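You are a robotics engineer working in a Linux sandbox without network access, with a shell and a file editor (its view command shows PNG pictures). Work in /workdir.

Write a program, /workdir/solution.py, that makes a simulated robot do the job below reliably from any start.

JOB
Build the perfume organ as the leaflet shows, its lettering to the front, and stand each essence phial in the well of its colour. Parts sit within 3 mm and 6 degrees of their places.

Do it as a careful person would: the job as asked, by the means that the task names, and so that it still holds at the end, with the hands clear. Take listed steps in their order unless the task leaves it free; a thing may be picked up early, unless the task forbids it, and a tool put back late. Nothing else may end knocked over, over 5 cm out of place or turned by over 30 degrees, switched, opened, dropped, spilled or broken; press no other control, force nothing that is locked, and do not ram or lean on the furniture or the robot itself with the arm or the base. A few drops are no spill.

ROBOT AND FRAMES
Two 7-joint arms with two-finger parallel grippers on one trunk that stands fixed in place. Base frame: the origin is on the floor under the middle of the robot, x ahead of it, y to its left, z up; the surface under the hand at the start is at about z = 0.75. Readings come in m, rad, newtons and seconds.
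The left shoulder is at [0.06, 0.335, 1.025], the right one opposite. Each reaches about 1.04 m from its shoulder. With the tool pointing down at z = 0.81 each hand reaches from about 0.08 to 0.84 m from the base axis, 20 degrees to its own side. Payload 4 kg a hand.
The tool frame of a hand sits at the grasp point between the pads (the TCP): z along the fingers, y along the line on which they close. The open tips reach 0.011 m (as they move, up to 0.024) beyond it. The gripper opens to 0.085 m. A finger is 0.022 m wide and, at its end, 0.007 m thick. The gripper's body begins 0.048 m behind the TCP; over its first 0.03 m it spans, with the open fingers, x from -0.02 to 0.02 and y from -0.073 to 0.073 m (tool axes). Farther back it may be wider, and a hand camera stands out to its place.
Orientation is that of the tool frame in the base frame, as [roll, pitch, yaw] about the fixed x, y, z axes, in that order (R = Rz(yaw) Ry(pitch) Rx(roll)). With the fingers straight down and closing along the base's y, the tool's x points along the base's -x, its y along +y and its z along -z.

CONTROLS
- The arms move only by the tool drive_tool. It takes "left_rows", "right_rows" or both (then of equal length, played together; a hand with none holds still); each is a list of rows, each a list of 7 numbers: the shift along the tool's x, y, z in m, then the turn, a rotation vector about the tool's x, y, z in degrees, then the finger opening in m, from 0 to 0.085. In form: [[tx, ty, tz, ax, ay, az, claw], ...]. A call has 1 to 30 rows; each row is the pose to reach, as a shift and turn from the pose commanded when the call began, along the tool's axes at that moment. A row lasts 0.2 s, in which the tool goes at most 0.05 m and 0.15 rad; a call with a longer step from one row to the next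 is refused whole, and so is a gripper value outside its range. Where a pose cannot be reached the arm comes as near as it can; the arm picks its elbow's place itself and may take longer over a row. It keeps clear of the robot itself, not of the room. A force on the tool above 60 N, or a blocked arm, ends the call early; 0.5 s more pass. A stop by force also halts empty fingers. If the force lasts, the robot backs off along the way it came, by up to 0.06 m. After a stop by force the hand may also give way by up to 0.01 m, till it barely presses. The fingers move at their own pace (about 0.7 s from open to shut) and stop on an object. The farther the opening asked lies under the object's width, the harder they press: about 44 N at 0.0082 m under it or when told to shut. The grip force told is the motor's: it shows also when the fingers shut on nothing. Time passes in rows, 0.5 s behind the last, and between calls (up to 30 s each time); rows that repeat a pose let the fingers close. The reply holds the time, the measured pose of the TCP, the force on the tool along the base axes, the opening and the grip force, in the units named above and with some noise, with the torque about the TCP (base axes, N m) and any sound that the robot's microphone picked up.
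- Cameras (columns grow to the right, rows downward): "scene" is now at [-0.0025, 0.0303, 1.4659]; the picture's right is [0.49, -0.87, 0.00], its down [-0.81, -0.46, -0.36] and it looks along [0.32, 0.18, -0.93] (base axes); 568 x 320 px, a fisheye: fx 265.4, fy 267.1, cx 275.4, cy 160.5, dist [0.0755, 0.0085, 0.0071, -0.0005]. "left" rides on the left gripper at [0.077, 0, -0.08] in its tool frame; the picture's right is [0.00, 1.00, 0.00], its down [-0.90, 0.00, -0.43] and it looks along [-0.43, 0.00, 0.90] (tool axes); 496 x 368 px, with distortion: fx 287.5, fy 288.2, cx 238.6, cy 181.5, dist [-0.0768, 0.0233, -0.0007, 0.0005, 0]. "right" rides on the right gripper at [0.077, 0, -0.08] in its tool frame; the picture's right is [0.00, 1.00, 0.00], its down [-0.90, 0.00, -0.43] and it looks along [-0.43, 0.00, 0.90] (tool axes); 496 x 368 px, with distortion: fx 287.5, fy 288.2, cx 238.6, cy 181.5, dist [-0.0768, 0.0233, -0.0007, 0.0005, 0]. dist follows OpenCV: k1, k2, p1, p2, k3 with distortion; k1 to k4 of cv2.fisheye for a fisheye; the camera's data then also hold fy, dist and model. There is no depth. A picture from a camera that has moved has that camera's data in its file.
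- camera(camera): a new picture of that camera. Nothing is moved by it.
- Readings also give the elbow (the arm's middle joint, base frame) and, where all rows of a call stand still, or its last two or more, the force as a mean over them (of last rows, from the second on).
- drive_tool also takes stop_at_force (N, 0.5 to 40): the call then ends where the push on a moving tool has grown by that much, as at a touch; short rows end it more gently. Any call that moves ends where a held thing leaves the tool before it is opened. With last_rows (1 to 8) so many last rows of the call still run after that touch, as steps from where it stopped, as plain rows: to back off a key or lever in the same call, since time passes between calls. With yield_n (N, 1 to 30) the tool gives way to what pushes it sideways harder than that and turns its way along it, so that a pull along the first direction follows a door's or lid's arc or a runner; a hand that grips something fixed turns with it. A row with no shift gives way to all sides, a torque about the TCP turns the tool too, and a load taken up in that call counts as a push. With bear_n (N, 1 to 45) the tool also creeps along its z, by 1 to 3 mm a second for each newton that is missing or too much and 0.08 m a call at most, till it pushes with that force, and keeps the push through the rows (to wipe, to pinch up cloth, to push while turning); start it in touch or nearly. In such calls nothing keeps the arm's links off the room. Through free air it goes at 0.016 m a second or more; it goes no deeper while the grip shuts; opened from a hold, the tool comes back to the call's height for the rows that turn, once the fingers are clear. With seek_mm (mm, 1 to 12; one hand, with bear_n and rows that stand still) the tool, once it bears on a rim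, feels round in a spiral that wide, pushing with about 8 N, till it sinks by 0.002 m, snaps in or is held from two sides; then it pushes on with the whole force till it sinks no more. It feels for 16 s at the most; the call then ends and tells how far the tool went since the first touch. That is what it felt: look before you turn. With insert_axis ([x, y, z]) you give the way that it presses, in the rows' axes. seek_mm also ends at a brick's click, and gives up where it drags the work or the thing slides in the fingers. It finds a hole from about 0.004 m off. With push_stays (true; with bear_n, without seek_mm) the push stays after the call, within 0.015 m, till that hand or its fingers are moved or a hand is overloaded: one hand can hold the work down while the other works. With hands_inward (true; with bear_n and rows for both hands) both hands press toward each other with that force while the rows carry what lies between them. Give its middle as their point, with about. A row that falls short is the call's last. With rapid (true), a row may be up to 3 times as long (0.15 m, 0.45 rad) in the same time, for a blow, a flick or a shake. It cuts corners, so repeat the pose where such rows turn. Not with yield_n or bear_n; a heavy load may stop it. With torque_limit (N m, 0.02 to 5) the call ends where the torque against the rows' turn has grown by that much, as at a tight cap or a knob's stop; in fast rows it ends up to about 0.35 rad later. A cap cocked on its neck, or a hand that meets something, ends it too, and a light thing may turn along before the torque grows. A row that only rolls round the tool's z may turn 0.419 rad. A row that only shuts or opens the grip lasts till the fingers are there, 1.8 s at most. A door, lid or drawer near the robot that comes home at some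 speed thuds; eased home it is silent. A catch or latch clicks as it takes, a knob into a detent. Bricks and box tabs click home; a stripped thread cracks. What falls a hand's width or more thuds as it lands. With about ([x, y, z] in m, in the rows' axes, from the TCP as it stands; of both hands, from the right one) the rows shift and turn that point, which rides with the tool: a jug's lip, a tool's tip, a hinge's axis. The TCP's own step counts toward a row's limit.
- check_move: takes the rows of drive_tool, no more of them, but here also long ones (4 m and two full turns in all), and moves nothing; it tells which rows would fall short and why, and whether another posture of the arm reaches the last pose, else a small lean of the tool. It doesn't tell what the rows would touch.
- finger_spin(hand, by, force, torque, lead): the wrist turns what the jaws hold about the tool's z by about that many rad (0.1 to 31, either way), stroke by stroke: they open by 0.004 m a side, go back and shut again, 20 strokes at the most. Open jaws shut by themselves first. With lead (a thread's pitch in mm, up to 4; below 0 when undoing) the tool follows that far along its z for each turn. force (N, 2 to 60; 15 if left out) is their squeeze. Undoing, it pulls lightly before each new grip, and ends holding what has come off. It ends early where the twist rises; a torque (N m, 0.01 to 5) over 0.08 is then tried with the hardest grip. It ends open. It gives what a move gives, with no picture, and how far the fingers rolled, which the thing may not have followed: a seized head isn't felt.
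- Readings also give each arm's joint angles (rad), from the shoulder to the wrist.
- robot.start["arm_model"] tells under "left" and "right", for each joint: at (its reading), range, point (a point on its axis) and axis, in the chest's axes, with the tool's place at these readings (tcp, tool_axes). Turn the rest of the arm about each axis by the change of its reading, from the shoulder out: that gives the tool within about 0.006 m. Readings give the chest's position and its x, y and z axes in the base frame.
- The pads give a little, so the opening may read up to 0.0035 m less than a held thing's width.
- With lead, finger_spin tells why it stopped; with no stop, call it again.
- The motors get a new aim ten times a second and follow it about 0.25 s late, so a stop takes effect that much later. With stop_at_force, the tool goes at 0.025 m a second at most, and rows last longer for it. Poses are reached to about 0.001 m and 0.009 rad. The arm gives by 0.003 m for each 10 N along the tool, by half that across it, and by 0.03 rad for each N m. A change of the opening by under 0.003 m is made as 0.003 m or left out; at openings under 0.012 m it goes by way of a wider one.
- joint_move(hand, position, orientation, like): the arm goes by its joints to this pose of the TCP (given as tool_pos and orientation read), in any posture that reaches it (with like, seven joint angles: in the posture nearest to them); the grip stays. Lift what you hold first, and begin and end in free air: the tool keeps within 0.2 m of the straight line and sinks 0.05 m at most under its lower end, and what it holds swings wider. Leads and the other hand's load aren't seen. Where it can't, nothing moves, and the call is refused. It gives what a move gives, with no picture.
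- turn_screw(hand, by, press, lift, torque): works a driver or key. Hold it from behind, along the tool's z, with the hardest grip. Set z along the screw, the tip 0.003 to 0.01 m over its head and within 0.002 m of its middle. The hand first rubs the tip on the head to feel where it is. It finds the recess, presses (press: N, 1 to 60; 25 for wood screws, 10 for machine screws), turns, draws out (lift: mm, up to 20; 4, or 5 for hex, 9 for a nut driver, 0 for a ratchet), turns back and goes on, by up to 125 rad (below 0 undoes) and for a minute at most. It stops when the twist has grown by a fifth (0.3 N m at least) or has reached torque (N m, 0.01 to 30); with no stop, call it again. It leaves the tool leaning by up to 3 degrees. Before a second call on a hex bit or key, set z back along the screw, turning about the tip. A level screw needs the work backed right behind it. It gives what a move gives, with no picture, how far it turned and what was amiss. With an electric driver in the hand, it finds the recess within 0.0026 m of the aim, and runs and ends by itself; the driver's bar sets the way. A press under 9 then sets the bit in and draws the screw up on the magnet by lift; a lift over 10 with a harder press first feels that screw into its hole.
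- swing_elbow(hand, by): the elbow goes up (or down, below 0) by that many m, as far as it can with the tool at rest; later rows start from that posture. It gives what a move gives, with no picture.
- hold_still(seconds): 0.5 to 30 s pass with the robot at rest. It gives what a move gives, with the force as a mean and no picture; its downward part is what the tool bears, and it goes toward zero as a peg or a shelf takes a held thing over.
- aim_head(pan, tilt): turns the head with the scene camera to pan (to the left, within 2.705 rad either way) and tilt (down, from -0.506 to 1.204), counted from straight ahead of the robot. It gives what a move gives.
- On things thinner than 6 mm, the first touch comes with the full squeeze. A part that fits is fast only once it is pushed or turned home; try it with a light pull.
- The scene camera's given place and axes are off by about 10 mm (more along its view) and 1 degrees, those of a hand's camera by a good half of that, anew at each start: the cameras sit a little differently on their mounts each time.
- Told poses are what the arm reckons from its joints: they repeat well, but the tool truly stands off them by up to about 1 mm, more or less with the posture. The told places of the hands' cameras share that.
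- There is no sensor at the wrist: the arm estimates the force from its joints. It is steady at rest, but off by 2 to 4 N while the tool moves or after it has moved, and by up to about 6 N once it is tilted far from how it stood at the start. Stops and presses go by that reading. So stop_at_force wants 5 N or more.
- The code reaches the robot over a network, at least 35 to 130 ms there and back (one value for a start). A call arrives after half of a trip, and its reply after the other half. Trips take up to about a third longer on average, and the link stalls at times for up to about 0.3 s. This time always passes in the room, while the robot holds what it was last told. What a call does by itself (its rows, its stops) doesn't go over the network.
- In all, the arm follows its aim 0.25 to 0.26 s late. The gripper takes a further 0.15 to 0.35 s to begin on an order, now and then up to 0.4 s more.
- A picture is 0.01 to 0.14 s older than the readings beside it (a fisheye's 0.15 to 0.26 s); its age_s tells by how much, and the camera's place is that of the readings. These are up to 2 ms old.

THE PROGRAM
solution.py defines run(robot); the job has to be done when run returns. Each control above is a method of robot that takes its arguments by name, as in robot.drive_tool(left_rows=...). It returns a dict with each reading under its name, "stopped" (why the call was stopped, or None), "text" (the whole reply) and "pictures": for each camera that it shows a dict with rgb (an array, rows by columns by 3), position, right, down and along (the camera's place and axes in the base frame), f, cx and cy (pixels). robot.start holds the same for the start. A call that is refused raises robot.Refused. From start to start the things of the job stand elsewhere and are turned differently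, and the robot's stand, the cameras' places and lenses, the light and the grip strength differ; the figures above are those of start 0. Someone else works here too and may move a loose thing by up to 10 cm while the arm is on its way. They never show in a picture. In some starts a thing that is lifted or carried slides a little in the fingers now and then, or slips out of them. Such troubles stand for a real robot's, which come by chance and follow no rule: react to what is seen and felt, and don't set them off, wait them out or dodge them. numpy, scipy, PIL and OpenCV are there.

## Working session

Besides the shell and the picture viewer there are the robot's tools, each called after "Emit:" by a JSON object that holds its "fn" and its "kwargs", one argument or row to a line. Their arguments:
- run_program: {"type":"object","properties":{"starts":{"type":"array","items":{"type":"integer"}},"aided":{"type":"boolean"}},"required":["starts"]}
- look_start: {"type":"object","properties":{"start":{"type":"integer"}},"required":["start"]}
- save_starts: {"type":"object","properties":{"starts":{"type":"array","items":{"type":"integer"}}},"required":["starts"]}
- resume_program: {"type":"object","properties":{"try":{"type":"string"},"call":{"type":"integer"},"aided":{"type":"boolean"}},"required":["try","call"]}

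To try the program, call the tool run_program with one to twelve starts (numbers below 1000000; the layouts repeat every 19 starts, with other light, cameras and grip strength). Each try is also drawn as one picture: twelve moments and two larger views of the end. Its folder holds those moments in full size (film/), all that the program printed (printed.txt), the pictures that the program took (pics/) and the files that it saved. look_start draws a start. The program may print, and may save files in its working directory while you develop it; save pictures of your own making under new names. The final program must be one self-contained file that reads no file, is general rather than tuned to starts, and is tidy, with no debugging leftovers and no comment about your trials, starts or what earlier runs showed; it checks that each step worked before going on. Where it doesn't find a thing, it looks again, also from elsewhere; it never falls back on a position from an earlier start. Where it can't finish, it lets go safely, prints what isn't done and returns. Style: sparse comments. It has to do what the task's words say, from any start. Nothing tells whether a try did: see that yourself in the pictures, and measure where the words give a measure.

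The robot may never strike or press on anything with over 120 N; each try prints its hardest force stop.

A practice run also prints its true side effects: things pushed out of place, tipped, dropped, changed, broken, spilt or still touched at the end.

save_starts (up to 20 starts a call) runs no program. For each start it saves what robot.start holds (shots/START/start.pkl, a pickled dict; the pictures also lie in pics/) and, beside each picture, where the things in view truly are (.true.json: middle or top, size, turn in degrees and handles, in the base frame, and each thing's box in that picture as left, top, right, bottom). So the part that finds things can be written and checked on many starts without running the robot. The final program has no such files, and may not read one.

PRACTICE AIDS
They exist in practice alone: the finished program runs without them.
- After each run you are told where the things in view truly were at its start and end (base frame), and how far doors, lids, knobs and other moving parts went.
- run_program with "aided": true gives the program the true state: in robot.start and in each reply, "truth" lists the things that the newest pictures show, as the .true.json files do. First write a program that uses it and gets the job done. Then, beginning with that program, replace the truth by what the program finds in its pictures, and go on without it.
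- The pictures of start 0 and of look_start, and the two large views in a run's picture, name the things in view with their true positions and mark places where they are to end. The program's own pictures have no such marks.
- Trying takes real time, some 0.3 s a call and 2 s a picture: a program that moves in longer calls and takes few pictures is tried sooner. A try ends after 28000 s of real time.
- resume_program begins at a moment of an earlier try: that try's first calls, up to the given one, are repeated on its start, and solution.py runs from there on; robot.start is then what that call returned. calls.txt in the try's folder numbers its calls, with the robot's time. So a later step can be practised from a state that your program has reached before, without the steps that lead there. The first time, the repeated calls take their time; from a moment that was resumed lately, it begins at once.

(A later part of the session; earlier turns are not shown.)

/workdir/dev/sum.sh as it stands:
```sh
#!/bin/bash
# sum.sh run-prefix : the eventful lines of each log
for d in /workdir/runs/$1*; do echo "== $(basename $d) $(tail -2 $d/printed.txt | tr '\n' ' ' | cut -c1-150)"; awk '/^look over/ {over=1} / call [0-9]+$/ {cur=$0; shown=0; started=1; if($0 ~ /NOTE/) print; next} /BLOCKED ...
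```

View /workdir/v/a.png

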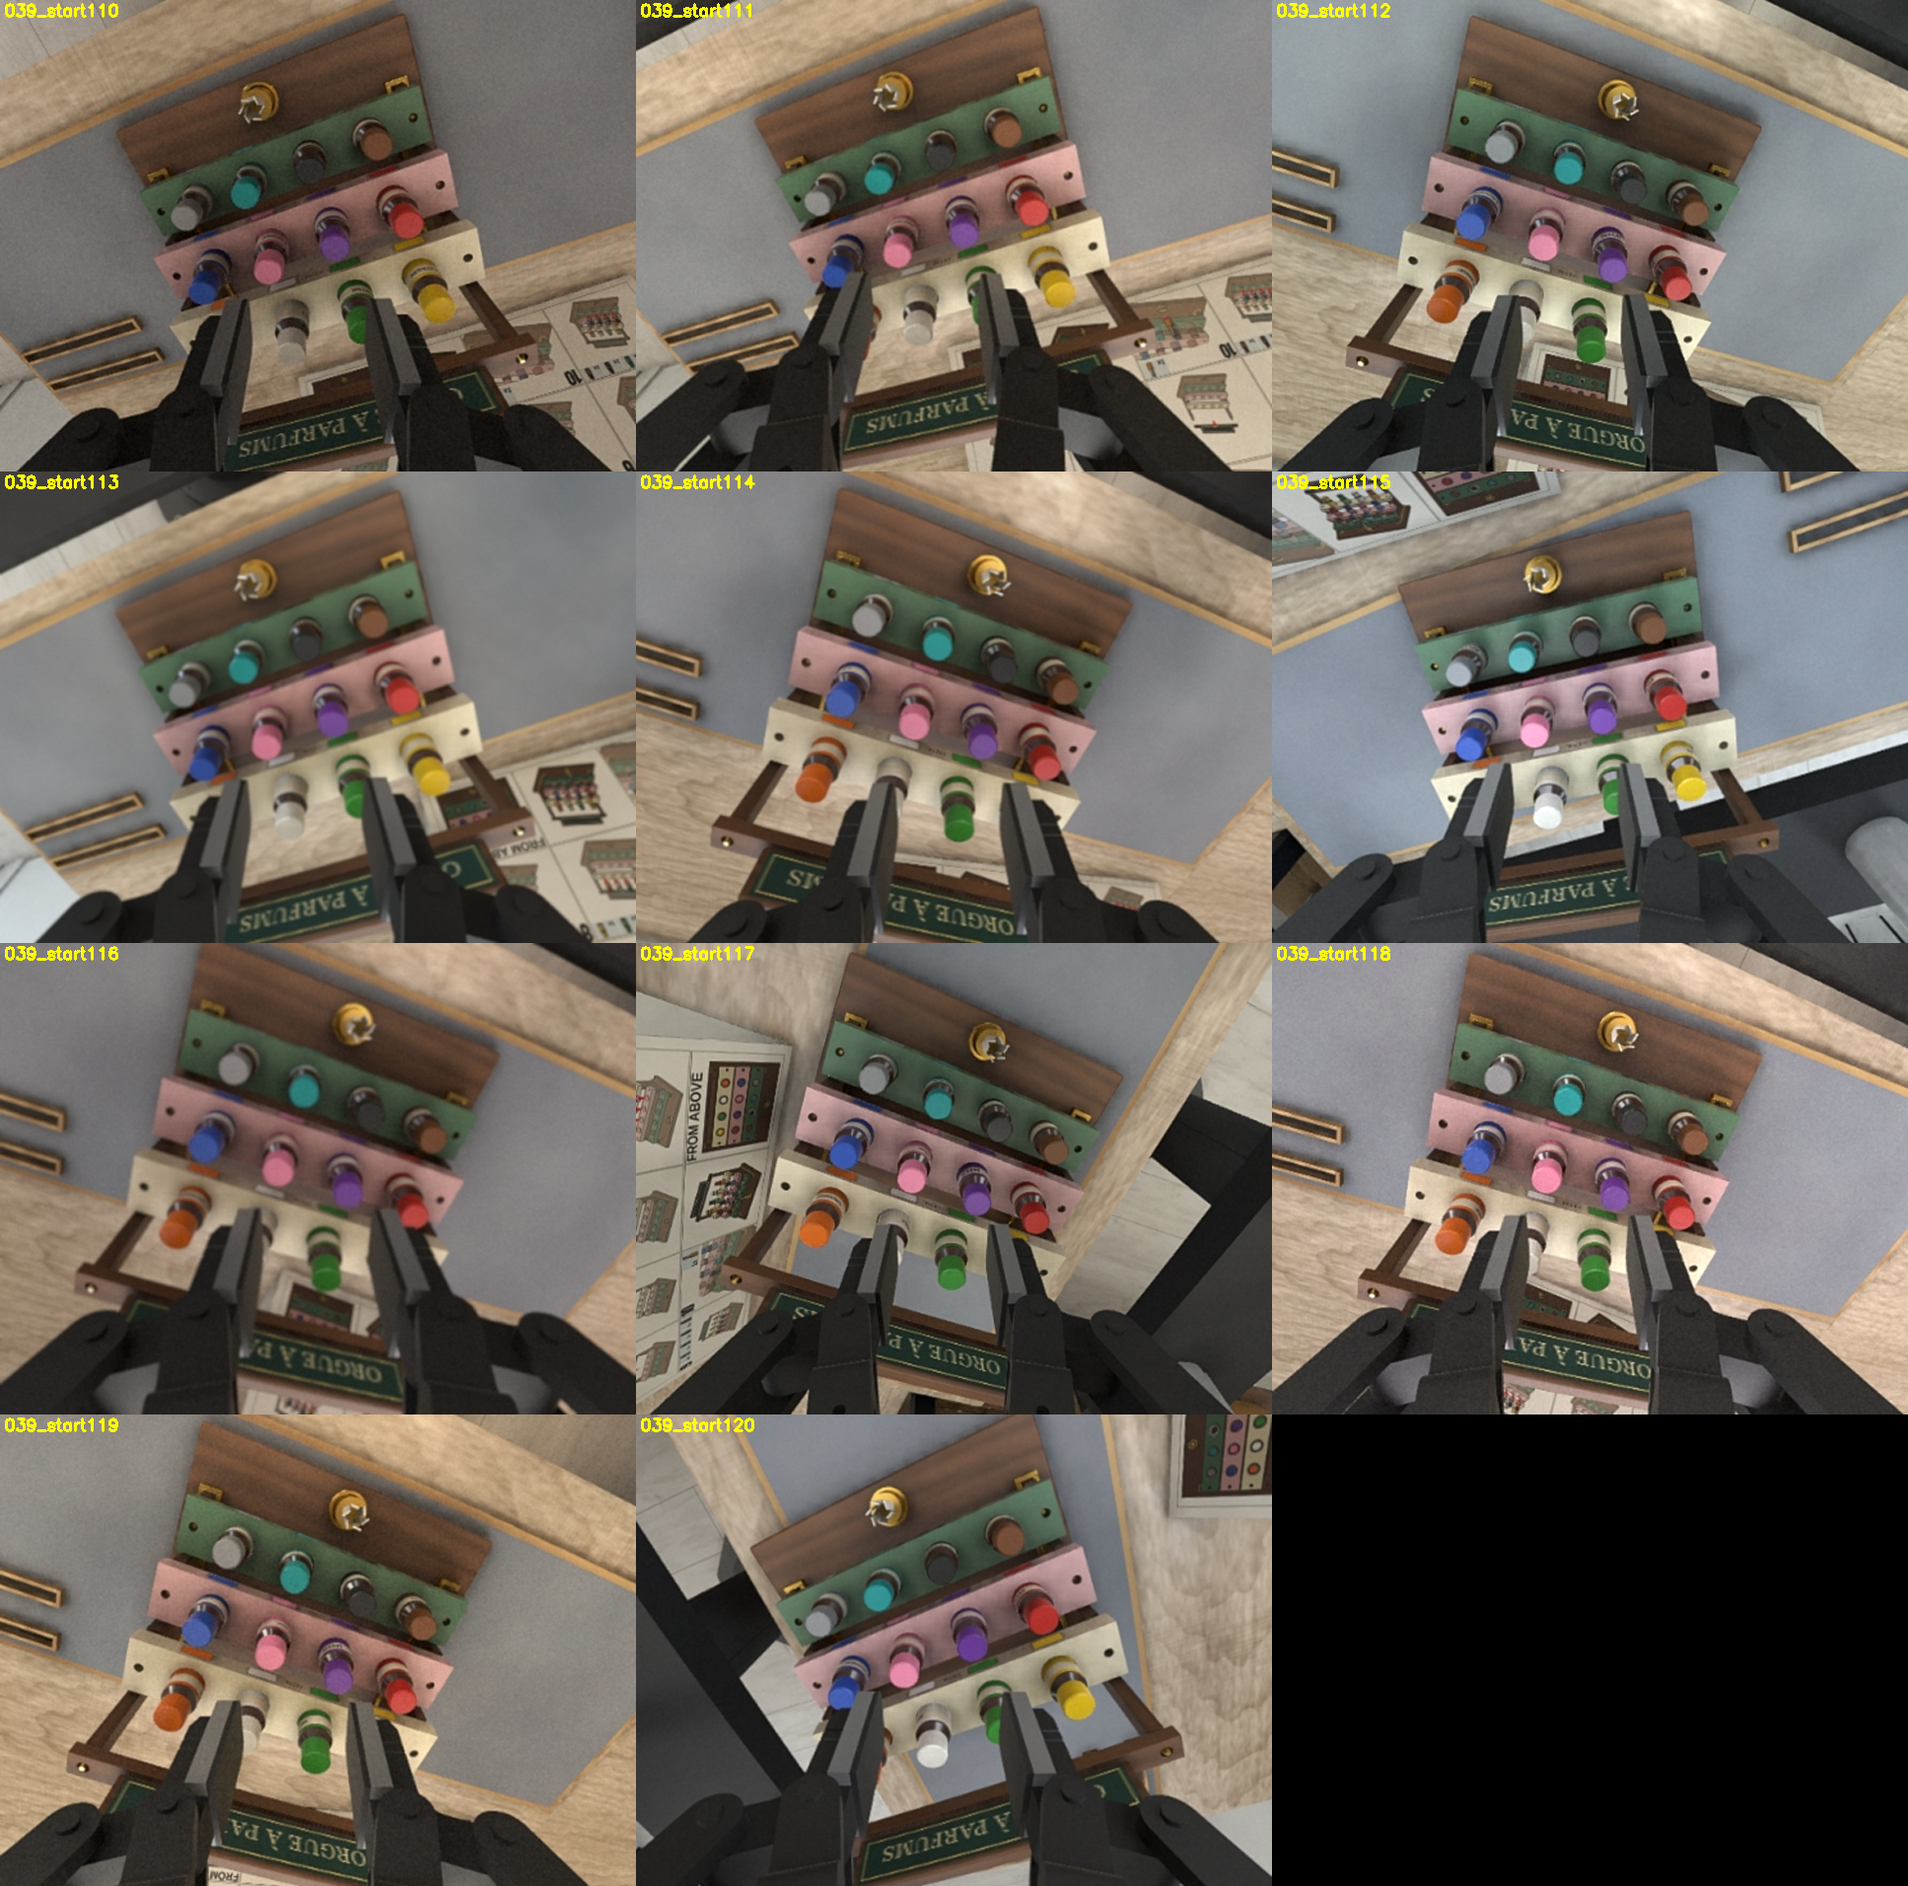

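```bash
cd /workdir && dev/sum.sh 039_start111 150 40; dev/sum.sh 039_start112 150 40; dev/sum.sh 039_start114 150 40; dev/sum.sh 039_start118 150 40; wc -l src/*
```

```text
== 039_start111 The perfume organ is built and filled. calls 594 sim 1100.5 pics 192 real 1082 
right cheek right 2.0 call 87
 BLOCKED [-0.4 -1.1 19.5  0.5 -1.3  2.2] [0.5 1.  0.7] stopped in row 4 (
 SEEK [  1.5  -1.6  18.2 -17.    4.5   8.9] [-1.4  1.5  3.9] None
 SLID 41 0.35 0.33 124 [ 0.1  0.7 -0.3  0.1 52.4  0.8]
 BLOCKED [ 0.  -0.5 24.8 -2.  -1.3  2.8] [ 1.3 -0.5  0.7] stopped in row 4 (
 SEEK [  1.   -0.4  23.8   3.4   1.5 -12.4] [4.8 0.5 5.7] None
 SLID 47 0.68 0.53 117 [  2.7  -0.9   6.6  -0.7 -58.1   2.1]
 SLID 48 0.62 0.39 118 [  1.9  -0.4   2.4  -0.2 -55.8   0.2]
 BLOCKED [-0.9  0.5 17.8  1.3  5.2  2.3] [-0.3  0.2  0.9] stopped in row 4 (
 SEEK [ 0.   3.7 10.8 56.1 -0.9  9.8] [ 1.1 -0.2  6.2] None
 SLID 49 0.62 0.45 118 [  0.9   0.1   2.2  -0.6 -37.6   1.2]
 SLID 52 0.68 0.26 129 [ -4.3   0.    1.9  -2.  199.9   2.2]
 BLOCKED [-0.   0.3  3.8  2.1 -3.  -5. ] [1.  0.8 0.1] stopped in row 14 
 SEEK [  -2.   -17.     8.5 -197.7   -5.9  -33.9] [ 0.1 -2.8  5.3] None
 SLID 53 0.41 0.23 126 [-0.4 -0.4 -0.5  0.3 29.2 -1.2]
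TROUBLE 137 ('the right cheek does not go in',) None
TROUBLE 144 ('the right cheek is not where it was',) None
  found right cheek 0.81 hue 0.0 lean 3 [ 476.  -282.6  763.7]
green tier left 1.3 call 196
 NOTE escape right [432.5 -62.7 928.6]
 NOTE escape right [432.5 -62.7 968.6]
cream tier left 2.0 call 242
TROUBLE 253 ('the left arm stopped: fell short',) None
 SLID 92 0.81 0.85 122 [ 0.7  0.8 -3.4  0.3  4.6 -0.1]
cream tier left 2.4 call 260
 SLID 97 0.98 0.97 145 [  1.7  -0.    4.8   0.1 -20.3   0.3]
orange phial right 2.1 call 364
 SLID 129 0.74 0.56 86 [ 2.7 -0.1  2.2 -0.  -3.7 -0. ]
 SLID 130 0.90 0.77 73 [-3.1 -0.1  6.8  0.5  3.2  0. ]
red phial left 1.6 call 388
 SLID 135 0.86 0.75 83 [ 0.7  0.1  1.9 -0.  -1.6 -0. ]
== 039_start112 The perfume organ is built and filled. calls 592 sim 1078.2 pics 186 real 1079 
cream tier left 2.0 call 151
 SLID 60 0.21 0.17 128 [ 0.5  1.9 -0.8  0.   1.8 -0.5]
 SLID 61 0.22 0.21 127 [-0.4  0.7 -1.7 -0.2 23.6  0.4]
 BLOCKED [ 0.6 -0.2  6.2  2.1 -2.7  3.2] [-3.4  0.1  1.9] stopped in row 14 
 BLOCKED [-0.3 -0.4  7.7 -5.7 -4.5 -0.9] [-4.2  0.3  2.6] stopped in row 11 
 SEEK [-0.2 -2.5  6.7 -4.  -8.7  8.8] [-6.  -1.4  4.4] None
 BLOCKED [ 0.3 -0.3 10.6 -8.  -1.4 -2.5] [-3.7 -0.4  2.2] stopped in row 9 (
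 SEEK [ -2.9  -7.6   7.1  -8.1   6.3 -25.8] [-6.  -1.5  7.9] None
 BLOCKED [ 0.7  0.  13.  -3.5 -5.4 -4.4] [-2.4  0.2  2.5] stopped in row 8 (
 SEEK [  1.9  -3.6  11.8  -1.3 -14.7   9.2] [-6.  -0.8  6. ] None
TROUBLE 199 ('the cream tier does not go in',) None
TROUBLE 206 ('the cream tier is not where it was',) None
  found cream tier 1.00 hue 0.1 lean 0 [299.9 382.4 759.1]
== 039_start114 The perfume organ is built and filled. calls 588 sim 1120.3 pics 193 real 1121 
right cheek right 2.0 call 83
 SLID 40 0.67 0.28 111 [ 3.3  0.9 -6.7  0.8 28.9 -1.6]
 BLOCKED [-0.6 -0.5  1.1 -5.4  5.1 -0.7] [-1.4  0.6  1.3] stopped in row 16 
 SEEK [ -2.1  -7.    7.1 -25.1  -1.   -5.4] [ 0.5 -1.3  4.2] None
 SLID 42 0.67 0.61 113 [ -3.4  -0.7   6.3   0.1 -36.3   0.6]
 SLID 44 0.68 0.26 108 [ 3.2  0.9 -6.7  0.2 32.8  0.8]
 BLOCKED [-0.2 -0.3  0.8 -1.1  1.2  1.2] [-0.5 -0.9  1.3] stopped in row 16 
 SEEK [ -1.6  -7.4   7.4 -28.8  10.2 -11.5] [-0.8  2.9  4.8] None
 SLID 45 0.55 0.22 109 [ 0.3 -0.1 -0.5  0.6 23.8 -1.2]
 BLOCKED [-0.9 -0.8 14.8 -0.2  9.3  1.3] [-1.5  2.   0.7] stopped in row 4 (
 SEEK [ -1.1  -4.1  14.3   1.7 -15.    6.2] [1.1 0.  6.9] None
 BLOCKED [-1.   0.4 15.8  1.2  5.5  0.9] [-4.   1.9  2.4] stopped in row 5 (
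 SEEK [ -2.2  -0.   15.    4.9   2.4 -10. ] [-1.5  0.7  6.9] None
TROUBLE 133 ('the right cheek does not go in',) None
 SLID 54 0.70 0.57 119 [ -3.7  -0.5   6.8   1.  -80.4  -0.6]
right cheek right 2.6 call 154
 SLID 65 0.41 0.29 101 [-1.9  1.7 -0.5  0.4 -1.8 -0.3]
 SLID 67 0.39 0.36 100 [-1.3 -0.3 -0.6 -0.1 39.6  0.4]
 BLOCKED [-0.6  1.5 27.4  3.8  3.4  2.5] [-0.4 -0.7  1.5] stopped in row 5 (
TROUBLE 174 ('the right cheek slipped out of the fingers',) None
  found right cheek 0.76 hue 0.1 lean 8 [408.1 -14.2 772.7]
== 039_start118 The perfume organ is built and filled. calls 570 sim 1040.7 pics 178 real 1152 
cream tier right 2.5 call 157
TROUBLE 179 ('no grip for the crest',) None
TROUBLE 195 ('no grip for the crest',) None
crest left 2.2 right 1.3 call 212
TROUBLE 220 ('the fingers meet something at the crest',) None
green phial right 2.1 call 297
 SLID 103 0.65 0.55 84 [ 1.6 -0.4  1.6  0.2 -1.3  0. ]
 SLID 104 0.87 0.73 65 [-2.5  0.3  5.1  0.3  4.9 -0. ]
   92 src/a_geom.py
  337 src/b_shapes.py
  218 src/c_vision.py
  140 src/d_search.py
  225 src/e_scene.py
  147 src/f_joints.py
  137 src/g_arm.py
  136 src/h_grips.py
  114 src/i_moves.py
  184 src/j_job.py
  151 src/k_job.py
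 1881 total
```

```bash
cd /workdir && cat src/j_job.py src/k_job.py
```

```text
# ---------------------------------------------------------------- handling the parts

# how far a part sinks into its seat
DEPTH = {CHEEK: 9 * MM, TIER: 12 * MM, CREST: 12 * MM, PHIAL: 12 * MM, POT: 8 * MM}
# how far above its grip the finger tips are still clear of a part
BRINK = {CHEEK: 0.04, TIER: 0.022, CREST: 0.032, PHIAL: 0.023, POT: 0.055}
FIRM = (0.001, 0.001, 0.001, 0.002, 0.006, 0.002)
TIPPED = (0.001, 0.001, 0.001, 0.002, 0.04, 0.002)
SLID = (0.006, 0.001, 0.006, 0.003, 0.15, 0.003)
SLIDES = [pose([x * MM, 0, z * MM], turn(Y, angle)) for x in (-5, 0, 5) for z in (0, 6) for angle in (-14, -7, 0, 7, 14)]
SEATED = (0.0015, 0.0015, 0.0005, 0.001, 0.001, 0.005)


class Fitter(Workshop):
    def __init__(self, robot):
        super().__init__(robot)
        self.doubted, self.misses = set(), collections.Counter()

    def sight(self, arm, part, earlier=(), exact=True):
        """Looks whether the part is still there and measures it anew; returns the pictures that agree on it."""
        scene, views, hands = self.scene, [arm.look(exact)], [self.other(arm).hand]
        T = scene.confirm(part, views, hands)
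        if T is None:
            point = part.middle
            scene.put(part, None)
            raise Trouble(f'the {part.name} is not where it was', point)
        if earlier and norm(change(part.T, T)[:2]) < 2 * MM:
            views += earlier
            T = fit(part.shape, part.T, views, scene.known(part) + hands, STANDING).T
        part.T = T
        return views

    def check_neighbours(self, part, view):
        """A loose thing that has left its place may now stand in the hand's way."""
        scene = self.scene
        for thing in scene.known(part, scene.leaflet, scene.base):
            near = norm(thing.middle - part.middle) < 0.14 + thing.shape.ball[1]
            if near and not thing.placed and (thing, part) not in self.doubted and scene.shown(thing, view):
                found = fit(thing.shape, thing.T, [view], scene.known(thing), STANDING, reaches=WIDE)
                dbg('    nb', thing.name, view.n, '%.2f' % found.support, found.count)  # DBG
                if found.support < 0.33 and found.count > 40:
                    self.doubted.add((thing, part))
                    raise Trouble(f'the {thing.name} is not where it was', thing.middle)

    def grasp(self, part, plan, up=Z):
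        """Closes the fingers on the part, coming down the direction up."""
        arm, grip = plan.arm, plan.grip

        def tool(height):
            return shifted(part.T @ grip.T, height * up)

        if not self.travel(arm, tool(HOVER)):
            raise Trouble(f'no way to the {part.name}')
        arm.fingers(grip.opening)
        start, views = arm.goal, self.sight(arm, part, exact=False)
        self.check_neighbours(part, views[0])
        try:
            arm.line(tool(BRINK[part.shape]), 0.015)
            start, views = arm.goal, self.sight(arm, part, views)
            if arm.sink(tool(0), up=up):
                if (arm.T - tool(0))[:3, 3] @ up > 3 * MM:
                    part.snag = bottom(arm.hand.shape, arm.T) + 2 * MM
                    raise Trouble(f'the fingers meet something at the {part.name}', part.middle)
                arm.line(shifted(arm.T, 3 * MM * up))
            self.sight(arm, part, views)
            arm.fingers(0)
            dbg(' grip %.1f' % (arm.width * 1000), arm.force)  # DBG
            if abs(arm.width - grip.width + 0.001) > 0.003:
                arm.fingers(grip.opening)
                raise Trouble(f'the {part.name} is not in the fingers', part.middle)
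        except Trouble:
            arm.play(between(arm.goal, start, step=0.012))
            raise
        # The pads centre the part and square it up.
        slip = offset(part.T @ grip.T, arm.T) * [1, 0, 1, 0, 1, 0]
        arm.held, arm.grip, arm.hold = part, grip, inverse(nudged(grip.T, slip))

    def pick(self, part, plan):
        part.T = plan.pick
        self.grasp(part, plan)
        plan.arm.origin, part.snag = part.T, 0.0
        plan.arm.line(shifted(plan.arm.goal, 0.03 * Z), 0.008)

    def gauge(self, arm, spread=FIRM, exact=True):
        """Looks how the held part sits in the fingers, where it may have slid."""
        view, part = arm.look(exact), arm.held
        found = refit(part.shape, view.tool @ arm.hold, [view], self.scene.known(part), spread, SLID,
                      [view.tool @ slide @ arm.hold for slide in SLIDES], view.tool)
        d = offset(view.tool, found.T @ inverse(arm.hold)) * 1000  # DBG
        dbg(' SLID' if norm(d[:3]) > 2 or abs(d[4]) > 20 else ' hand', view.n, '%.2f %.2f %d %s' % (found.support, found.weakest, found.count, d))  # DBG
        part.T, arm.hold = found.T, inverse(view.tool) @ found.T
        keep(view, part.name + ' held', [part], [])  # DBG
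        return view

    def hand_over(self, part, giving, taking):
        giver, taker = giving.arm, taking.arm
        if not self.travel(giver, giving.place @ giving.grip.T):
            raise Trouble(f'no way for the {part.name}')
        self.gauge(giver, (0.002, 0.002, 0.002, 0.03, 0.01, 0.004))
        self.grasp(part, taking, -(part.T @ taking.grip.T)[:3, 2])
        giver.held = taker.origin = None
        giver.fingers(giver.grip.opening)
        giver.line(backed(giver.goal, HOVER))

    def place(self, part, plan):
        arm, scene, seat = plan.arm, self.scene, part.on
        spin, depth = pose(R=(inverse(part.home) @ plan.place)[:3, :3]), DEPTH[part.shape]
        room, aside = Room(scene, part), np.zeros(3)
        aside += BIAS(part)  # DBG

        def tool(up):
            return shifted(part.home @ shifted(spin, aside) @ inverse(arm.hold), up * Z)

        def seated():
            """A long part that catches at one end tips in the fingers while the hand sinks on."""
            if part.shape.period:
                self.gauge(arm, TIPPED, exact=False)
            dbg(' high %.1f' % (1000 * apply(part.T - part.home @ spin, part.shape.corners)[:, 2].max()), offset(part.home @ spin, part.T) * 1000) if part.shape.period else 0  # DBG
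            return apply(part.T - part.home @ spin, part.shape.corners)[:, 2].max() < depth / 2

        def align():
            view = self.gauge(arm)
            shape, others = scene.body(seat)
            found = fit(shape, seat.T, [view], others, SEATED)
            dbg(' seat', '%.2f' % found.support, found.count, change(seat.T, found.T) * 1000)  # DBG
            keep(view, part.name + ' place', [part, Thing(seat.shape, found.T)], scene.known())  # DBG
            if found.support < 0.42 and found.count > 20:
                raise Trouble(f'the {seat.name} is not where it was', seat.middle)
            scene.put(seat, found.T)
            if min(room.gap(hand_shape(arm.grip.opening), tool(up)) for up in (0, depth, 0.03)) < 0.5 * MM:
                raise Trouble(f'the {part.name} has slid too far in the fingers')

        if not self.travel(arm, tool(depth + 0.04)):
            raise Trouble(f'no way for the {part.name}')
        for attempt in range(4):
            arm.line(tool(depth + 0.025))
            align()
            arm.drive(between(arm.goal, tool(depth + 0.02), step=0.012, angle=0.06))
            arm.sink(tool(depth + 0.004))
            align()
            arm.sink(tool(-0.003), step=MM, force=6)
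            o = offset(tool(0) @ arm.hold, arm.T @ arm.hold) * 1000  # DBG
            done = seated()
            dbg(' in' if done else ' BLOCKED', o, arm.force, str(self.robot.stop)[:18])  # DBG
            if not done and (attempt or part.shape not in (TIER, CREST)):
                arm.play([arm.goal] * 3, bear_n=6, seek_mm=min(2 + attempt // 2 + self.misses[part], 4), insert_axis=(-arm.T[2, :3]).tolist())
                dbg(' SEEK', offset(tool(0) @ arm.hold, arm.T @ arm.hold) * 1000, arm.force, str(self.robot.stop)[:60])  # DBG
                done = seated()
            if done:
                break
            if part.shape is CHEEK:
                aside -= 0.015 * offset(part.home, part.T)[3] * Y       # away from the end that caught
            arm.rise(0.012)
        else:
            self.misses[part] += 1
            raise Trouble(f'the {part.name} does not go in', seat.middle)
        self.release(arm, part.home @ spin)
        if not part.placed:
            part.T = part.home @ spin
            raise Trouble(f'the {part.name} needs a look from all sides', part.middle)

    def release(self, arm, T):
        part, arm.held = arm.held, None
        part.T = T
        arm.fingers(arm.grip.opening)
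        arm.rise(HOVER)
        self.sight(arm, part)

    def set_down(self, arm, places):
        """Leaves the held part at the first of these poses that the arm gets to; returns whether there was one."""
        T = next((T for T in places if self.travel(arm, shifted(T @ inverse(arm.hold), 0.05 * Z))), None)
        if T is not None:
            arm.line(shifted(T @ inverse(arm.hold), 0.035 * Z))
            self.gauge(arm)
            arm.sink(shifted(T @ inverse(arm.hold), -0.003 * Z), step=0.002, force=6)
            self.release(arm, T)
        return T is not None

    def lower(self, arm):
        """Leaves the held part on whatever is under it."""
        part = arm.held
        arm.sink(shifted(arm.goal, (self.scene.level - 2 * MAT - bottom(part.shape, part.T)) * Z), force=6)
        self.release(arm, part.T)

# ---------------------------------------------------------------- the job

TRIES = 6
FORECOURT = [(x * MM, -0.092, BOARD * MM) for x in (-60, 60, -110, 110)]      # free places on the base


class Job(Fitter):
    def __init__(self, robot):
        super().__init__(robot)
        self.tries, self.hunts = collections.Counter(), collections.Counter()
        self.shunned = collections.defaultdict(list)
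        self.plots, self.spots = [], []         # the level places where tiers and phials have stood

    def relocate(self, point):
        """Looks round a point anew."""
        scene = self.scene
        arm = min(self.arms, key=lambda arm: -arm.sign * (point[1] - MIDDLE / 2))
        spot = np.r_[point[:2], np.clip(point[2] - 0.03, scene.level, scene.level + 0.08)]
        scene.review(self.inspect(arm, spot, 0.3, (20, 70, 110, 160, 200, 290)), around(pose(spot), 0.22))

    def hunt(self, thing):
        """Looks closely where a missing thing was glimpsed and, failing that, over the whole table."""
        dbg(' sweep for', thing.name, thing.lead)  # DBG
        self.hunts[thing] += 1
        if thing.lead is not None:
            self.relocate(thing.lead)
        if thing.T is None:
            shift = (0.08, 0.0, -0.08)[self.hunts[thing] % 3]
            self.scene.review([view for arm in self.arms for view in self.sweep(arm, shift)])

    def spare_places(self, part):
        """Poses for the part on a free, level spot: standing, or a round one also lying."""
        shape, base, room = part.shape, self.scene.base, Room(self.scene, part)
        spots, rests = list(self.plots), [UPRIGHT, HALF_TURN]
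        if base.T is not None and shape is CHEEK:
            spots.append(base.T @ pose(np.array([0, CHANNEL_Y, BOARD]) * MM))
        if not shape.period:
            spots = [T @ pose(x * X) for T in spots for x in (-0.08, 0, 0.08)] + self.spots
            spots += [base.T @ pose(spot) for spot in FORECOURT if base.T is not None]
            rests = [UPRIGHT] + [pose(R=turn(Z, yaw)) @ shape.rests[1] for yaw in (0, 180, 90, 270)]
        for rest in rests:
            poses = [spot @ shifted(rest, -apply(rest, shape.ball[0]) * [1, 1, 0]) for spot in spots]
            gaps = [room.gap(shape, shifted(T, 0.02 * Z)) * (norm(change(part.T, T)[:3]) > 0.03) for T in poses]
            yield from [poses[i] for i in np.argsort(gaps)[::-1][:4] if gaps[i] > 0.015]

    def loose_near(self, part, poses, reach):
        """The loose phials and pot that come this near to the part at any of these poses, nearest first."""
        points = np.vstack([apply(T, part.shape.skin) for T in poses])
        loose = [other for other in self.scene.known(part) if not other.shape.period and not other.placed]
        return sorted((other for other in loose if other.distance(points) < reach), key=lambda other: other.distance(points))

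    def set_aside(self, parts):
        """Moves the first of these that can be moved to a spare place; returns whether there was one."""
        for part in parts:
            planner = Planner(self.scene, self.arms, part, self.shunned[part])
            for T in self.spare_places(part):
                for plan in planner.direct(T):
                    dbg(part.name, 'NOTE aside', plan.arm.side, T[:3, 3] * 1000, 'call', calls())  # DBG
                    self.pick(part, plan)
                    return self.set_down(plan.arm, [plan.place])
        return False

    def fit_part(self, part):
        start, home = part.T, part.home
        in_the_way = self.loose_near(part, [shifted(home, up * Z) for up in (-0.06, -0.03, 0, 0.03)], 2 * MM)
        if in_the_way:
            if not self.set_aside(in_the_way):
                raise Trouble(f'the {in_the_way[0].name} is in the way', in_the_way[0].middle)
            return
        planner = Planner(self.scene, self.arms, part, self.shunned[part])
        plans = planner.direct(home) or planner.handed(home)
        if not plans:
            if not self.set_aside(self.loose_near(part, [start, home], FAR)[:2] + [part]):
                raise Trouble(f'no grip for the {part.name}', part.middle)
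            return
        dbg(part.name, *['%s %.1f' % (plan.arm.side, plan.cost) for plan in plans], 'call', calls())  # DBG
        if part.shape in (TIER, PHIAL) and lean_of(start) < 1 and start[2, 3] < self.scene.level + 3 * MM:
            (self.plots if part.shape is TIER else self.spots).append(start)
        try:
            self.pick(part, plans[0])
            if len(plans) > 1:
                self.hand_over(part, *plans)
            self.place(part, plans[-1])
        except Trouble:
            self.shunned[part] += plans * (part.T is not None)
            raise

    def next_part(self):
        """The part that is due by the leaflet's order, passing over those that were tried too often."""
        scene = self.scene
        for step in scene.steps:
            due = [part for part in step if part.ready and not part.placed and not scene.bears(part) and self.tries[part] < TRIES]
            if due:
                return min(due, key=lambda part: self.tries[part] // 2)
        return None

    def empty_hands(self):
        for arm in self.arms:
            if arm.held:
                planner = Planner(self.scene, self.arms, arm.held)
                spare = (T for at in self.spare_places(arm.held) for T in planner.best(arm, at, arm.grip)[1:] if T is not None)
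                if not self.set_down(arm, itertools.chain([arm.origin] * (arm.origin is not None), spare)):
                    self.lower(arm)

    def build(self):
        scene, doubts, checked, troubles = self.scene, [], None, collections.Counter()
        while max(troubles.values(), default=0) <= TRIES:
            try:
                self.empty_hands()
                while doubts:
                    self.relocate(doubts.pop())
                part = self.next_part()
                lost = [thing for thing in scene.missing() if self.hunts[thing] < (TRIES if thing in (part, scene.base) else 2)]
                if lost:
                    self.hunt(lost[0])
                elif part is not None:
                    self.tries[part] += 1
                    if part.T is not None:
                        self.fit_part(part)
                elif checked != self.tries and scene.base.T is not None:
                    checked = self.tries.copy()
                    dbg('look over', 'call', calls())  # DBG
                    self.relocate(apply(scene.base.T, [0, 0.02, 0.12]))
                else:
                    return
            except Trouble as trouble:
                dbg('TROUBLE', calls(), trouble.args, self.robot.stop)  # DBG
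                print(trouble)
                troubles[str(trouble)] += 1
                doubts += [trouble.point] * (trouble.point is not None)

    def finish(self):
        """Leaves the hands empty and clear, and tells what is not done."""
        for step in (self.empty_hands, *(functools.partial(self.park, arm) for arm in self.arms)):
            try:
                step()
            except Trouble as trouble:
                print(trouble)
        left = [part.name for part in self.scene.parts if not part.placed]
        print('Not in place: ' + ', '.join(left) if left else 'The perfume organ is built and filled.')


def run(robot):
    job = Job(robot)
    try:
        job.survey()
        job.build()
    except Trouble as trouble:
        print(trouble)
    job.finish()
```

```bash
cd /workdir && cat src/a_geom.py src/b_shapes.py
```

```text
"""Builds the perfume organ of the leaflet and stands each phial in the well of its colour."""
import collections
import functools
import itertools

import cv2
import numpy as np
from scipy.optimize import linear_sum_assignment
from scipy.spatial.transform import Rotation

MM = 0.001
X, Y, Z = np.eye(3)


# ---------------------------------------------------------------- poses

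def pose(p=(0, 0, 0), R=np.eye(3)):
    T = np.eye(4)
    T[:3, :3], T[:3, 3] = R, p
    return T


def turn(axis, degrees):
    return Rotation.from_rotvec(np.multiply(axis, np.radians(degrees))).as_matrix()


def rotvec(R):
    return Rotation.from_matrix(R[:3, :3]).as_rotvec()


def inverse(T):
    return pose(-T[:3, :3].T @ T[:3, 3], T[:3, :3].T)


def apply(T, points):
    return np.asarray(points) @ T[:3, :3].T + T[:3, 3]


def shifted(T, by):
    return pose(T[:3, 3] + by, T[:3, :3])


def nudged(T, delta):
    """T after a small shift and turn along its own axes."""
    return T @ pose(delta[:3], Rotation.from_rotvec(delta[3:]).as_matrix())


def offset(A, B):
    """The nudge that takes pose A to pose B."""
    D = inverse(A) @ B
    return np.r_[D[:3, 3], rotvec(D)]


def moved(T, delta):
    """T after a small shift and turn along the base axes."""
    return pose(T[:3, 3] + delta[:3], Rotation.from_rotvec(delta[3:]).as_matrix() @ T[:3, :3])


def change(A, B):
    """The move that takes pose A to pose B."""
    return np.r_[B[:3, 3] - A[:3, 3], rotvec(B[:3, :3] @ A[:3, :3].T)]


def adjoint(T):
    """Turns a nudge of pose T into the same nudge told in the frame that T is given in."""
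    R = T[:3, :3]
    return np.block([[R, np.cross(T[:3, 3], R.T).T], [0 * R, R]])


def yaw_of(T):
    return np.degrees(np.arctan2(T[1, 0], T[0, 0]))


def lean_of(T):
    return np.degrees(np.arccos(np.clip(T[2, 2], -1, 1)))


def level(T):
    return pose(T[:3, 3], turn(Z, yaw_of(T)))


def wrap(degrees):
    return (degrees + 180) % 360 - 180


def unit(v):
    return v / np.maximum(np.linalg.norm(v, axis=-1, keepdims=True), 1e-12)


def norm(v):
    return np.linalg.norm(v, axis=-1)


# ---------------------------------------------------------------- the kit's parts (given in mm)

FAR = 0.04
HALF_TURN = pose(R=turn(Z, 180))


class Shape:
    """Solids (for occlusion and clearance), sharp edges and round walls (for fitting)."""

    def __init__(self, period, least):
        self.period = period    # after how many degrees round its upright it looks the same
        self.least = least      # the support from which a fit counts
        self.rests = [np.eye(4)]                        # the ways it can lie on a level face
        self.twins = [np.eye(4)] + [HALF_TURN] * (period == 180)    # the poses that only its colours tell apart
        self.solids, self.drums, self.bands, self.marks, self.arrises = [], [], [], [], []
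        self.edges, self.core, self.tint = np.zeros((0, 9)), np.zeros((0, 3)), None
        self.fine = self.edges  # the edges that are made out only from close by

    def box(self, x0, x1, y0, y1, z0, z1):
        self.solids.append((np.array([x0, y0, z0]) * MM, np.array([x1, y1, z1]) * MM, False))

    def rod(self, r, z0, z1):
        self.solids.append((np.array([-r, -r, z0]) * MM, np.array([r, r, z1]) * MM, True))

    def drum(self, r, z0, z1):
        """A rod whose outline shows."""
        self.rod(r, z0, z1)
        self.drums.append((r * MM, z0 * MM, z1 * MM))

    def band(self, r, z, above=0):
        """A line round a wall, made out from close by; above is 1 where it is brighter above, -1 where darker."""
        self.bands.append((r * MM, z * MM, above))

    def pin(self, y, z):
        """An upright pin with a flat, bright top."""
        self.box(-2.5, 2.5, y - 2.5, y + 2.5, z, z + PIN)
        out = ring(1, 16)
        self.fine = np.vstack([self.fine, np.c_[([0, y, z + PIN] + 1.75 * out) * MM, np.cross(Z, out), -out]])

    def arris(self, a, b, r, first, second):
        """The edge from a to b, rounded off with radius r, between faces that look these two ways."""
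        axis = np.linspace(a, b, int(norm(np.subtract(b, a)) / 4) + 2)[1:-1] - r * (first + second)
        self.arrises.append((axis * MM, r * MM, first, second))

    def paint(self, points, tint):
        """Points at which every line of sight meets about this colour."""
        self.core, self.tint = np.array(points) * MM, tint

    def mark(self, points, facing=Z, within=180):
        """Points whose colour, seen from about this side, tells which part it is and which way round."""
        self.marks.append((np.array(points) * MM, facing, np.cos(np.radians(within))))

    def join(self, other, at):
        self.solids += [(lo + at, hi + at, is_round) for lo, hi, is_round in other.solids]
        self.edges = np.vstack([self.edges, other.edges + np.r_[at, np.zeros(6)]])
        self.fine = np.vstack([self.fine, other.fine + np.r_[at, np.zeros(6)]])

    def lies(self, R):
        self.rests.append(pose(-Z * (self.skin @ R[2]).min(), R))

    def add_edge(self, points, tangents, brighter):
        rows = np.hstack(np.broadcast_arrays(points * MM, unit(tangents), np.asarray(brighter, float)))
        self.edges = np.vstack([self.edges, rows])

    def line(self, a, b, brighter=(0, 0, 0), step=4):
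        a, b = np.array(a, float), np.array(b, float)
        length = norm(b - a)
        along = np.linspace(2, length - 2, max(4, int(length / step)))
        self.add_edge(a + np.outer(along / length, b - a), b - a, brighter)

    def outline(self, x0, x1, y0, y1, z, inside=0, step=4):
        """A level rectangle; inside is 1 where it is brighter than its surroundings, -1 where darker."""
        self.line((x0, y0, z), (x1, y0, z), inside * Y, step)
        self.line((x0, y1, z), (x1, y1, z), -inside * Y, step)
        self.line((x0, y0, z), (x0, y1, z), inside * X, step)
        self.line((x1, y0, z), (x1, y1, z), -inside * X, step)

    def circle(self, x, y, z, r, inside=0, count=32):
        out = ring(1, count)
        self.add_edge([x, y, z] + r * out, np.cross(Z, out), -inside * out)

    def skin(self):
        """Points over the surfaces of the solids."""
        parts = []
        for lo, hi, is_round in self.solids:
            axes = [np.linspace(a, b, min(int((b - a) / 0.005) + 2, 40)) for a, b in zip(lo, hi)]
            if is_round:
                parts += [ring(hi[0], 16, z) for z in axes[2]] + [ring(hi[0] / 2, 6, hi[2])]
            else:
                for k in range(3):
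                    face = [axis[[0, -1]] if i == k else axis for i, axis in enumerate(axes)]
                    parts.append(np.stack(np.meshgrid(*face), -1).reshape(-1, 3))
        return np.vstack(parts)

    def inner(self):
        """Points well inside the solids."""
        grids = [np.meshgrid(*[np.linspace(a, b, 2 * int((b - a) / 0.012) + 3)[1:-1] for a, b in zip(lo, hi)])
                 for lo, hi, _ in self.solids]
        return np.vstack([np.stack(grid, -1).reshape(-1, 3) for grid in grids])

    def ball(self):
        middle = (self.corners.min(0) + self.corners.max(0)) / 2
        return middle, norm(self.corners - middle).max()

    def corners(self):
        return np.array([c for lo, hi, _ in self.solids for c in itertools.product(*zip(lo, hi))])

    def distance(self, points):
        """How near the points come to the solids (below zero: inside), up to a finger's length."""
        lo, hi = self.corners.min(0) - FAR, self.corners.max(0) + FAR
        points = points[((points > lo) & (points < hi)).all(1)]
        least = FAR
        for lo, hi, is_round in self.solids if len(points) else ():
            out = np.maximum(lo - points, points - hi)
            if is_round:
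                out = np.c_[norm(points[:, :2]) - hi[0], out[:, 2]]
            least = min(least, (norm(np.maximum(out, 0)) + np.minimum(out.max(1), 0)).min())
        return least

    def contour(self, eye):
        """Edge samples, with the outlines of the round walls as seen from eye."""
        rows = [self.edges, self.fine[norm(self.fine[:, :3] - eye) < 0.2]]
        out = ring(1, 36) @ turn(Z, np.degrees(np.arctan2(eye[1], eye[0])) + 5).T
        for r, z, above in self.bands if norm(eye) < 0.24 else ():
            front = out[(unit(eye - r * out - z * Z) * out).sum(1) > 0.25]
            rows.append(np.c_[r * front + z * Z, np.cross(Z, front), 0 * front + above * Z])
        for axis, r, first, second in self.arrises:
            tangents = 0 * axis + np.cross(first, second)
            normals = unit(np.cross(tangents, eye - axis))
            normals *= np.sign(normals @ (first + second))[:, None]
            points = axis + r * normals
            plain = ~hidden(Thing(self, np.eye(4)), points, 2 * points - eye, -0.3 * MM)      # against the background
            rows.append(np.c_[points, tangents, 0 * axis][plain & (np.minimum(normals @ first, normals @ second) > -0.03)])
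        for r, z0, z1 in self.drums:
            near = out @ eye > r
            rims = r * out + np.outer(np.where(near, z0, z1), Z)
            rows.append(np.c_[rims, np.cross(Z, out), 0 * out])
            if norm(eye[:2]) > 1.5 * r:
                spread = np.arccos(r / norm(eye[:2]))
                for a in np.arctan2(eye[1], eye[0]) + np.array([-spread, spread]):
                    rows.append([[r * np.cos(a), r * np.sin(a), z, 0, 0, 1, 0, 0, 0]
                                 for z in np.linspace(z0 + 1.5 * MM, z1 - 1.5 * MM, 6)])
        return np.vstack(rows)


def bottom(shape, T):
    return (shape.skin @ T[2, :3]).min() + T[2, 3]


def ring(r, count, z=0.0):
    a = np.arange(count) * 2 * np.pi / count
    return np.c_[r * np.cos(a), r * np.sin(a), np.full(count, z)]


# Colours as (log red/green, log blue/green, log brightness); a tint also has its tolerances.
BASE_RGB = np.array([118, 88, 72])
DARK_WOOD = (0.27, -0.19, 4.2), (0.1, 0.12, 0.35)
PLATE, CREST_BACK, PAPER = (-0.04, -0.15, 4.2), (0.22, -0.12, 4.35), (0.04, -0.06, 5.37)
AMBER = (0.33, -0.72, 4.55), (0.13, 0.25, 0.4)
COLOURS = {'yellow': (0.17, -1.1, 4.98), 'green': (-0.53, -0.6, 4.69), 'white': (0.03, -0.02, 5.45),
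           'orange': (0.65, -0.62, 4.92), 'red': (0.97, -0.07, 4.61), 'purple': (0.42, 0.67, 4.72),
           'pink': (0.5, 0.2, 5.24), 'blue': (-0.26, 0.61, 4.74), 'brown': (0.33, -0.23, 4.48),
           'black': (0.03, 0.01, 4.36), 'teal': (-0.86, 0.01, 4.73), 'grey': (0.0, 0.03, 5.04),
           'green tier': (-0.25, -0.19, 4.81), 'pink tier': (0.2, 0.03, 5.35), 'cream tier': (0.04, -0.1, 5.45)}
ROWS = {'green tier': ('brown', 'black', 'teal', 'grey'), 'pink tier': ('red', 'purple', 'pink', 'blue'),
        'cream tier': ('yellow', 'green', 'white', 'orange')}       # from the lowest step up, left to right

SPAN = 112                      # half the distance between the cheeks
BOARD, CHANNEL_TOP, CHANNEL_Y, RING_Y, RING_TOP = 14, 23, 21, -87, 21.8
STEPS = [(-81, -33, 20), (-33, 15, 52), (15, 63, 84), (63, 81, 160)]     # front, back, height
PIN = 12
WELLS, WELL_FLOOR, TIER_TOP = (-75, -25, 25, 75), 4.3, 16.6
CREST_BAR, CREST_TOP = 9.8, 46
PHIAL_TOP, POT_TOP, STRIPS_TOP = 58, 29.5, 65
TOPPLED = (90, 22, 45, 68, 115)         # the leans at which a round part that has fallen is looked for


def base_shape():
    s = Shape(360, 0.7)
    s.box(-134, 134, -109, 109, 0, BOARD)
    for x in (-SPAN, SPAN):
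        for side in (-1, 1):
            s.box(x + side * 7.5 - 2, x + side * 7.5 + 2, CHANNEL_Y - 85.5, CHANNEL_Y + 85.5, BOARD, CHANNEL_TOP)
        s.outline(x - 9.5, x + 9.5, CHANNEL_Y - 85.5, CHANNEL_Y + 85.5, CHANNEL_TOP, 1, 6)
        s.outline(x - 5.5, x + 5.5, CHANNEL_Y - 81.5, CHANNEL_Y + 81.5, CHANNEL_TOP, -1, 6)
    s.box(-15.5, 15.5, RING_Y - 15.5, RING_Y + 15.5, BOARD, RING_TOP)
    s.circle(0, RING_Y, RING_TOP, 15.8, 1)
    s.circle(0, RING_Y, RING_TOP, 12.65, -1)
    return s


def cheek_shape():
    s = Shape(360, 0.52)
    below = 9
    for front, back, top in STEPS:
        s.box(-5, 5, front, back, 0, top)
        s.pin((front + back) / 2, top)
        for x in (-5, 5):
            s.line((x, front, top), (x, back, top), step=3)
            s.line((x, front, below), (x, front, top))
        s.line((-5, front, top), (5, front, top))
        s.line((-5, front, below), (5, front, below))
        below = top
    s.line((-5, 81, below), (5, 81, below))
    for x in (-5, 5):
        s.line((x, 81, 9), (x, 81, below), step=8)
    s.paint([(0, y, z) for z in (15, 45, 75, 114, 150) for front, back, top in STEPS if z < top
             for y in range(front + 6, back, 10)], DARK_WOOD)
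    s.mark(s.core / MM)
    for side in (-90, 90):
        s.lies(turn(Y, side))
    return s


def tier_shape():
    s = Shape(180, 0.65)
    s.box(-122, 122, -22, 22, 0, TIER_TOP)
    s.outline(-122, 122, -22, 22, TIER_TOP, 0, 6)
    s.mark([(x, y, TIER_TOP - 1) for x in (-98, -50, 0, 50, 98) for y in (-12, 0, 12)])
    for x in WELLS:
        s.circle(x, 0, TIER_TOP, 13)
        s.mark(ring(3, 8, 9) + x * X, Z, 32)
    for x in (-SPAN, SPAN):
        s.circle(x, 0, TIER_TOP, 3.2, -1, 12)
    return s


def crest_shape():
    s = Shape(180, 0.55)
    s.box(-122, 122, -9, 9, 0, CREST_BAR)
    s.box(-89, 89, -5, 5, CREST_BAR, CREST_TOP - 1)
    s.outline(-122, 122, -9, 9, CREST_BAR)
    for side in (-1, 1):
        s.circle(SPAN * side, 0, CREST_BAR, 3.65, 0, 24)
        s.line((-122, 9 * side, 0), (122, 9 * side, 0), step=8)
        s.arris((-87, 6 * side, CREST_TOP), (87, 6 * side, CREST_TOP), 3.5, side * Y, Z)
        s.arris((90 * side, -6, CREST_TOP), (90 * side, 6, CREST_TOP), 3.5, side * X, Z)
        for end in (-1, 1):
            s.line((122 * end, 9 * side, 0), (122 * end, 9 * side, CREST_BAR))
            s.arris((90 * end, 6 * side, CREST_BAR), (90 * end, 6 * side, CREST_TOP), 3.5, side * Y, end * X)
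        s.mark([(x, 6 * side, z) for x in range(-72, 73, 12) for z in (21, 26, 31)], side * Y, 76)
    s.paint([(x, 0, 9) for x in (-104, -96, 96, 104)] + [(x, 0, 45) for x in range(-80, 81, 16)], DARK_WOOD)
    s.lies(turn(X, 94.6))
    return s


def phial_shape():
    s = Shape(0, 0.52)
    s.drum(10, 42, PHIAL_TOP - 1)
    s.drum(12.5, 0.8, 36)
    for z, above in ((7.4, 0), (20.2, 1), (30.1, -1), (33.9, 0)):
        s.band(12.5, z, above)
    s.mark(ring(2.5, 8, PHIAL_TOP - 4))
    for lean in TOPPLED:
        s.lies(turn(X, lean))
    return s


def pot_shape():
    s = Shape(0, 0.6)
    s.drum(12, 0, POT_TOP)
    s.circle(0, 0, POT_TOP, 12)
    s.rod(9.5, POT_TOP, STRIPS_TOP)
    s.paint(np.vstack([ring(8, 8, 9), ring(8, 8, 18)]), AMBER)
    s.mark(s.core / MM)
    s.mark([(x, 0, z) for x in (-3, 0, 3) for z in (42, 48, 54, 60)], Y, 50)
    s.twins.append(pose(POT_TOP * MM * Z, turn(Y, 180)))
    for lean in TOPPLED:
        s.lies(turn(X, lean))
    return s


def leaflet_shape():
    s = Shape(360, 0.55)
    s.box(-225, 225, 0, 305, -6, 0)
    s.outline(-210, 210, 0, 300, 0, 0, 12)
    for y in (95, 184, 270):
        s.line((-200, y, 0), (200, y, 0), step=12)
    s.outline(109, 193, 13, 81, 0, -1, 3)
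    s.paint([(x, y, 0) for x in range(115, 190, 8) for y in (18, 24, 77)], DARK_WOOD)
    s.mark(s.core / MM)
    s.rests = [pose(R=turn(X, 60))]
    return s


def tip_reach(width):
    """How far the finger tips stand beyond the TCP at this opening."""
    return 0.024 - 0.057 + np.sqrt(0.057 ** 2 - (width / 2 - 0.0055) ** 2)


def hand_shape(width, with_camera=True):
    return opened_hand(int(np.clip(round(width / MM), 0, 85)), with_camera)


@functools.lru_cache(maxsize=None)
def opened_hand(width, with_camera):
    s = Shape(360, 0)
    a, tip = width / 2, tip_reach(width * MM) / MM
    knuckle = 64 + 0.26 * a
    for side in (-1, 1):
        for x, y0, y1, z0, z1 in [(11, a, a + 7, tip - 8, tip), (11, a, a + 13, tip - 40, tip - 7),
                                  (15, a, a + 34, tip - 55, tip - 40),
                                  (19, 0.5 * a, (a + 40 + knuckle) / 2, tip - 70, tip - 55),
                                  (19, 0.3 * a, knuckle, -96, tip - 70)]:
            s.box(-x, x, *sorted((side * y0, side * y1)), z0, z1)
        s.line((9, side * a, tip), (-9, side * a, tip), -side * Y, 1)
        s.line((-11, side * a, tip - 3), (-11, side * a, tip - 24), -side * Y, 1)
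    s.box(-20, 20, -42, 42, -100, -48)
    s.box(-40, 40, -40, 40, -260, -98)
    s.box(-50, 50, -50, 50, -350, -260)
    s.box(-56, -30, -18, 18, -122, -80)
    if with_camera:
        s.box(38, 100, -18, 18, -125, -78)
        s.box(38, 82, -48, 48, -168, -135)
    return s


class Thing:
    def __init__(self, shape, T=None, name=''):
        self.shape, self.T, self.name = shape, T, name

    @property
    def middle(self):
        return apply(self.T, self.shape.ball[0])

    def distance(self, points):
        return self.shape.distance(apply(inverse(self.T), points))

    def clashes(self, others):
        inner = apply(self.T, self.shape.inner)
        return any(other.distance(inner) < 0 for other in others)
```

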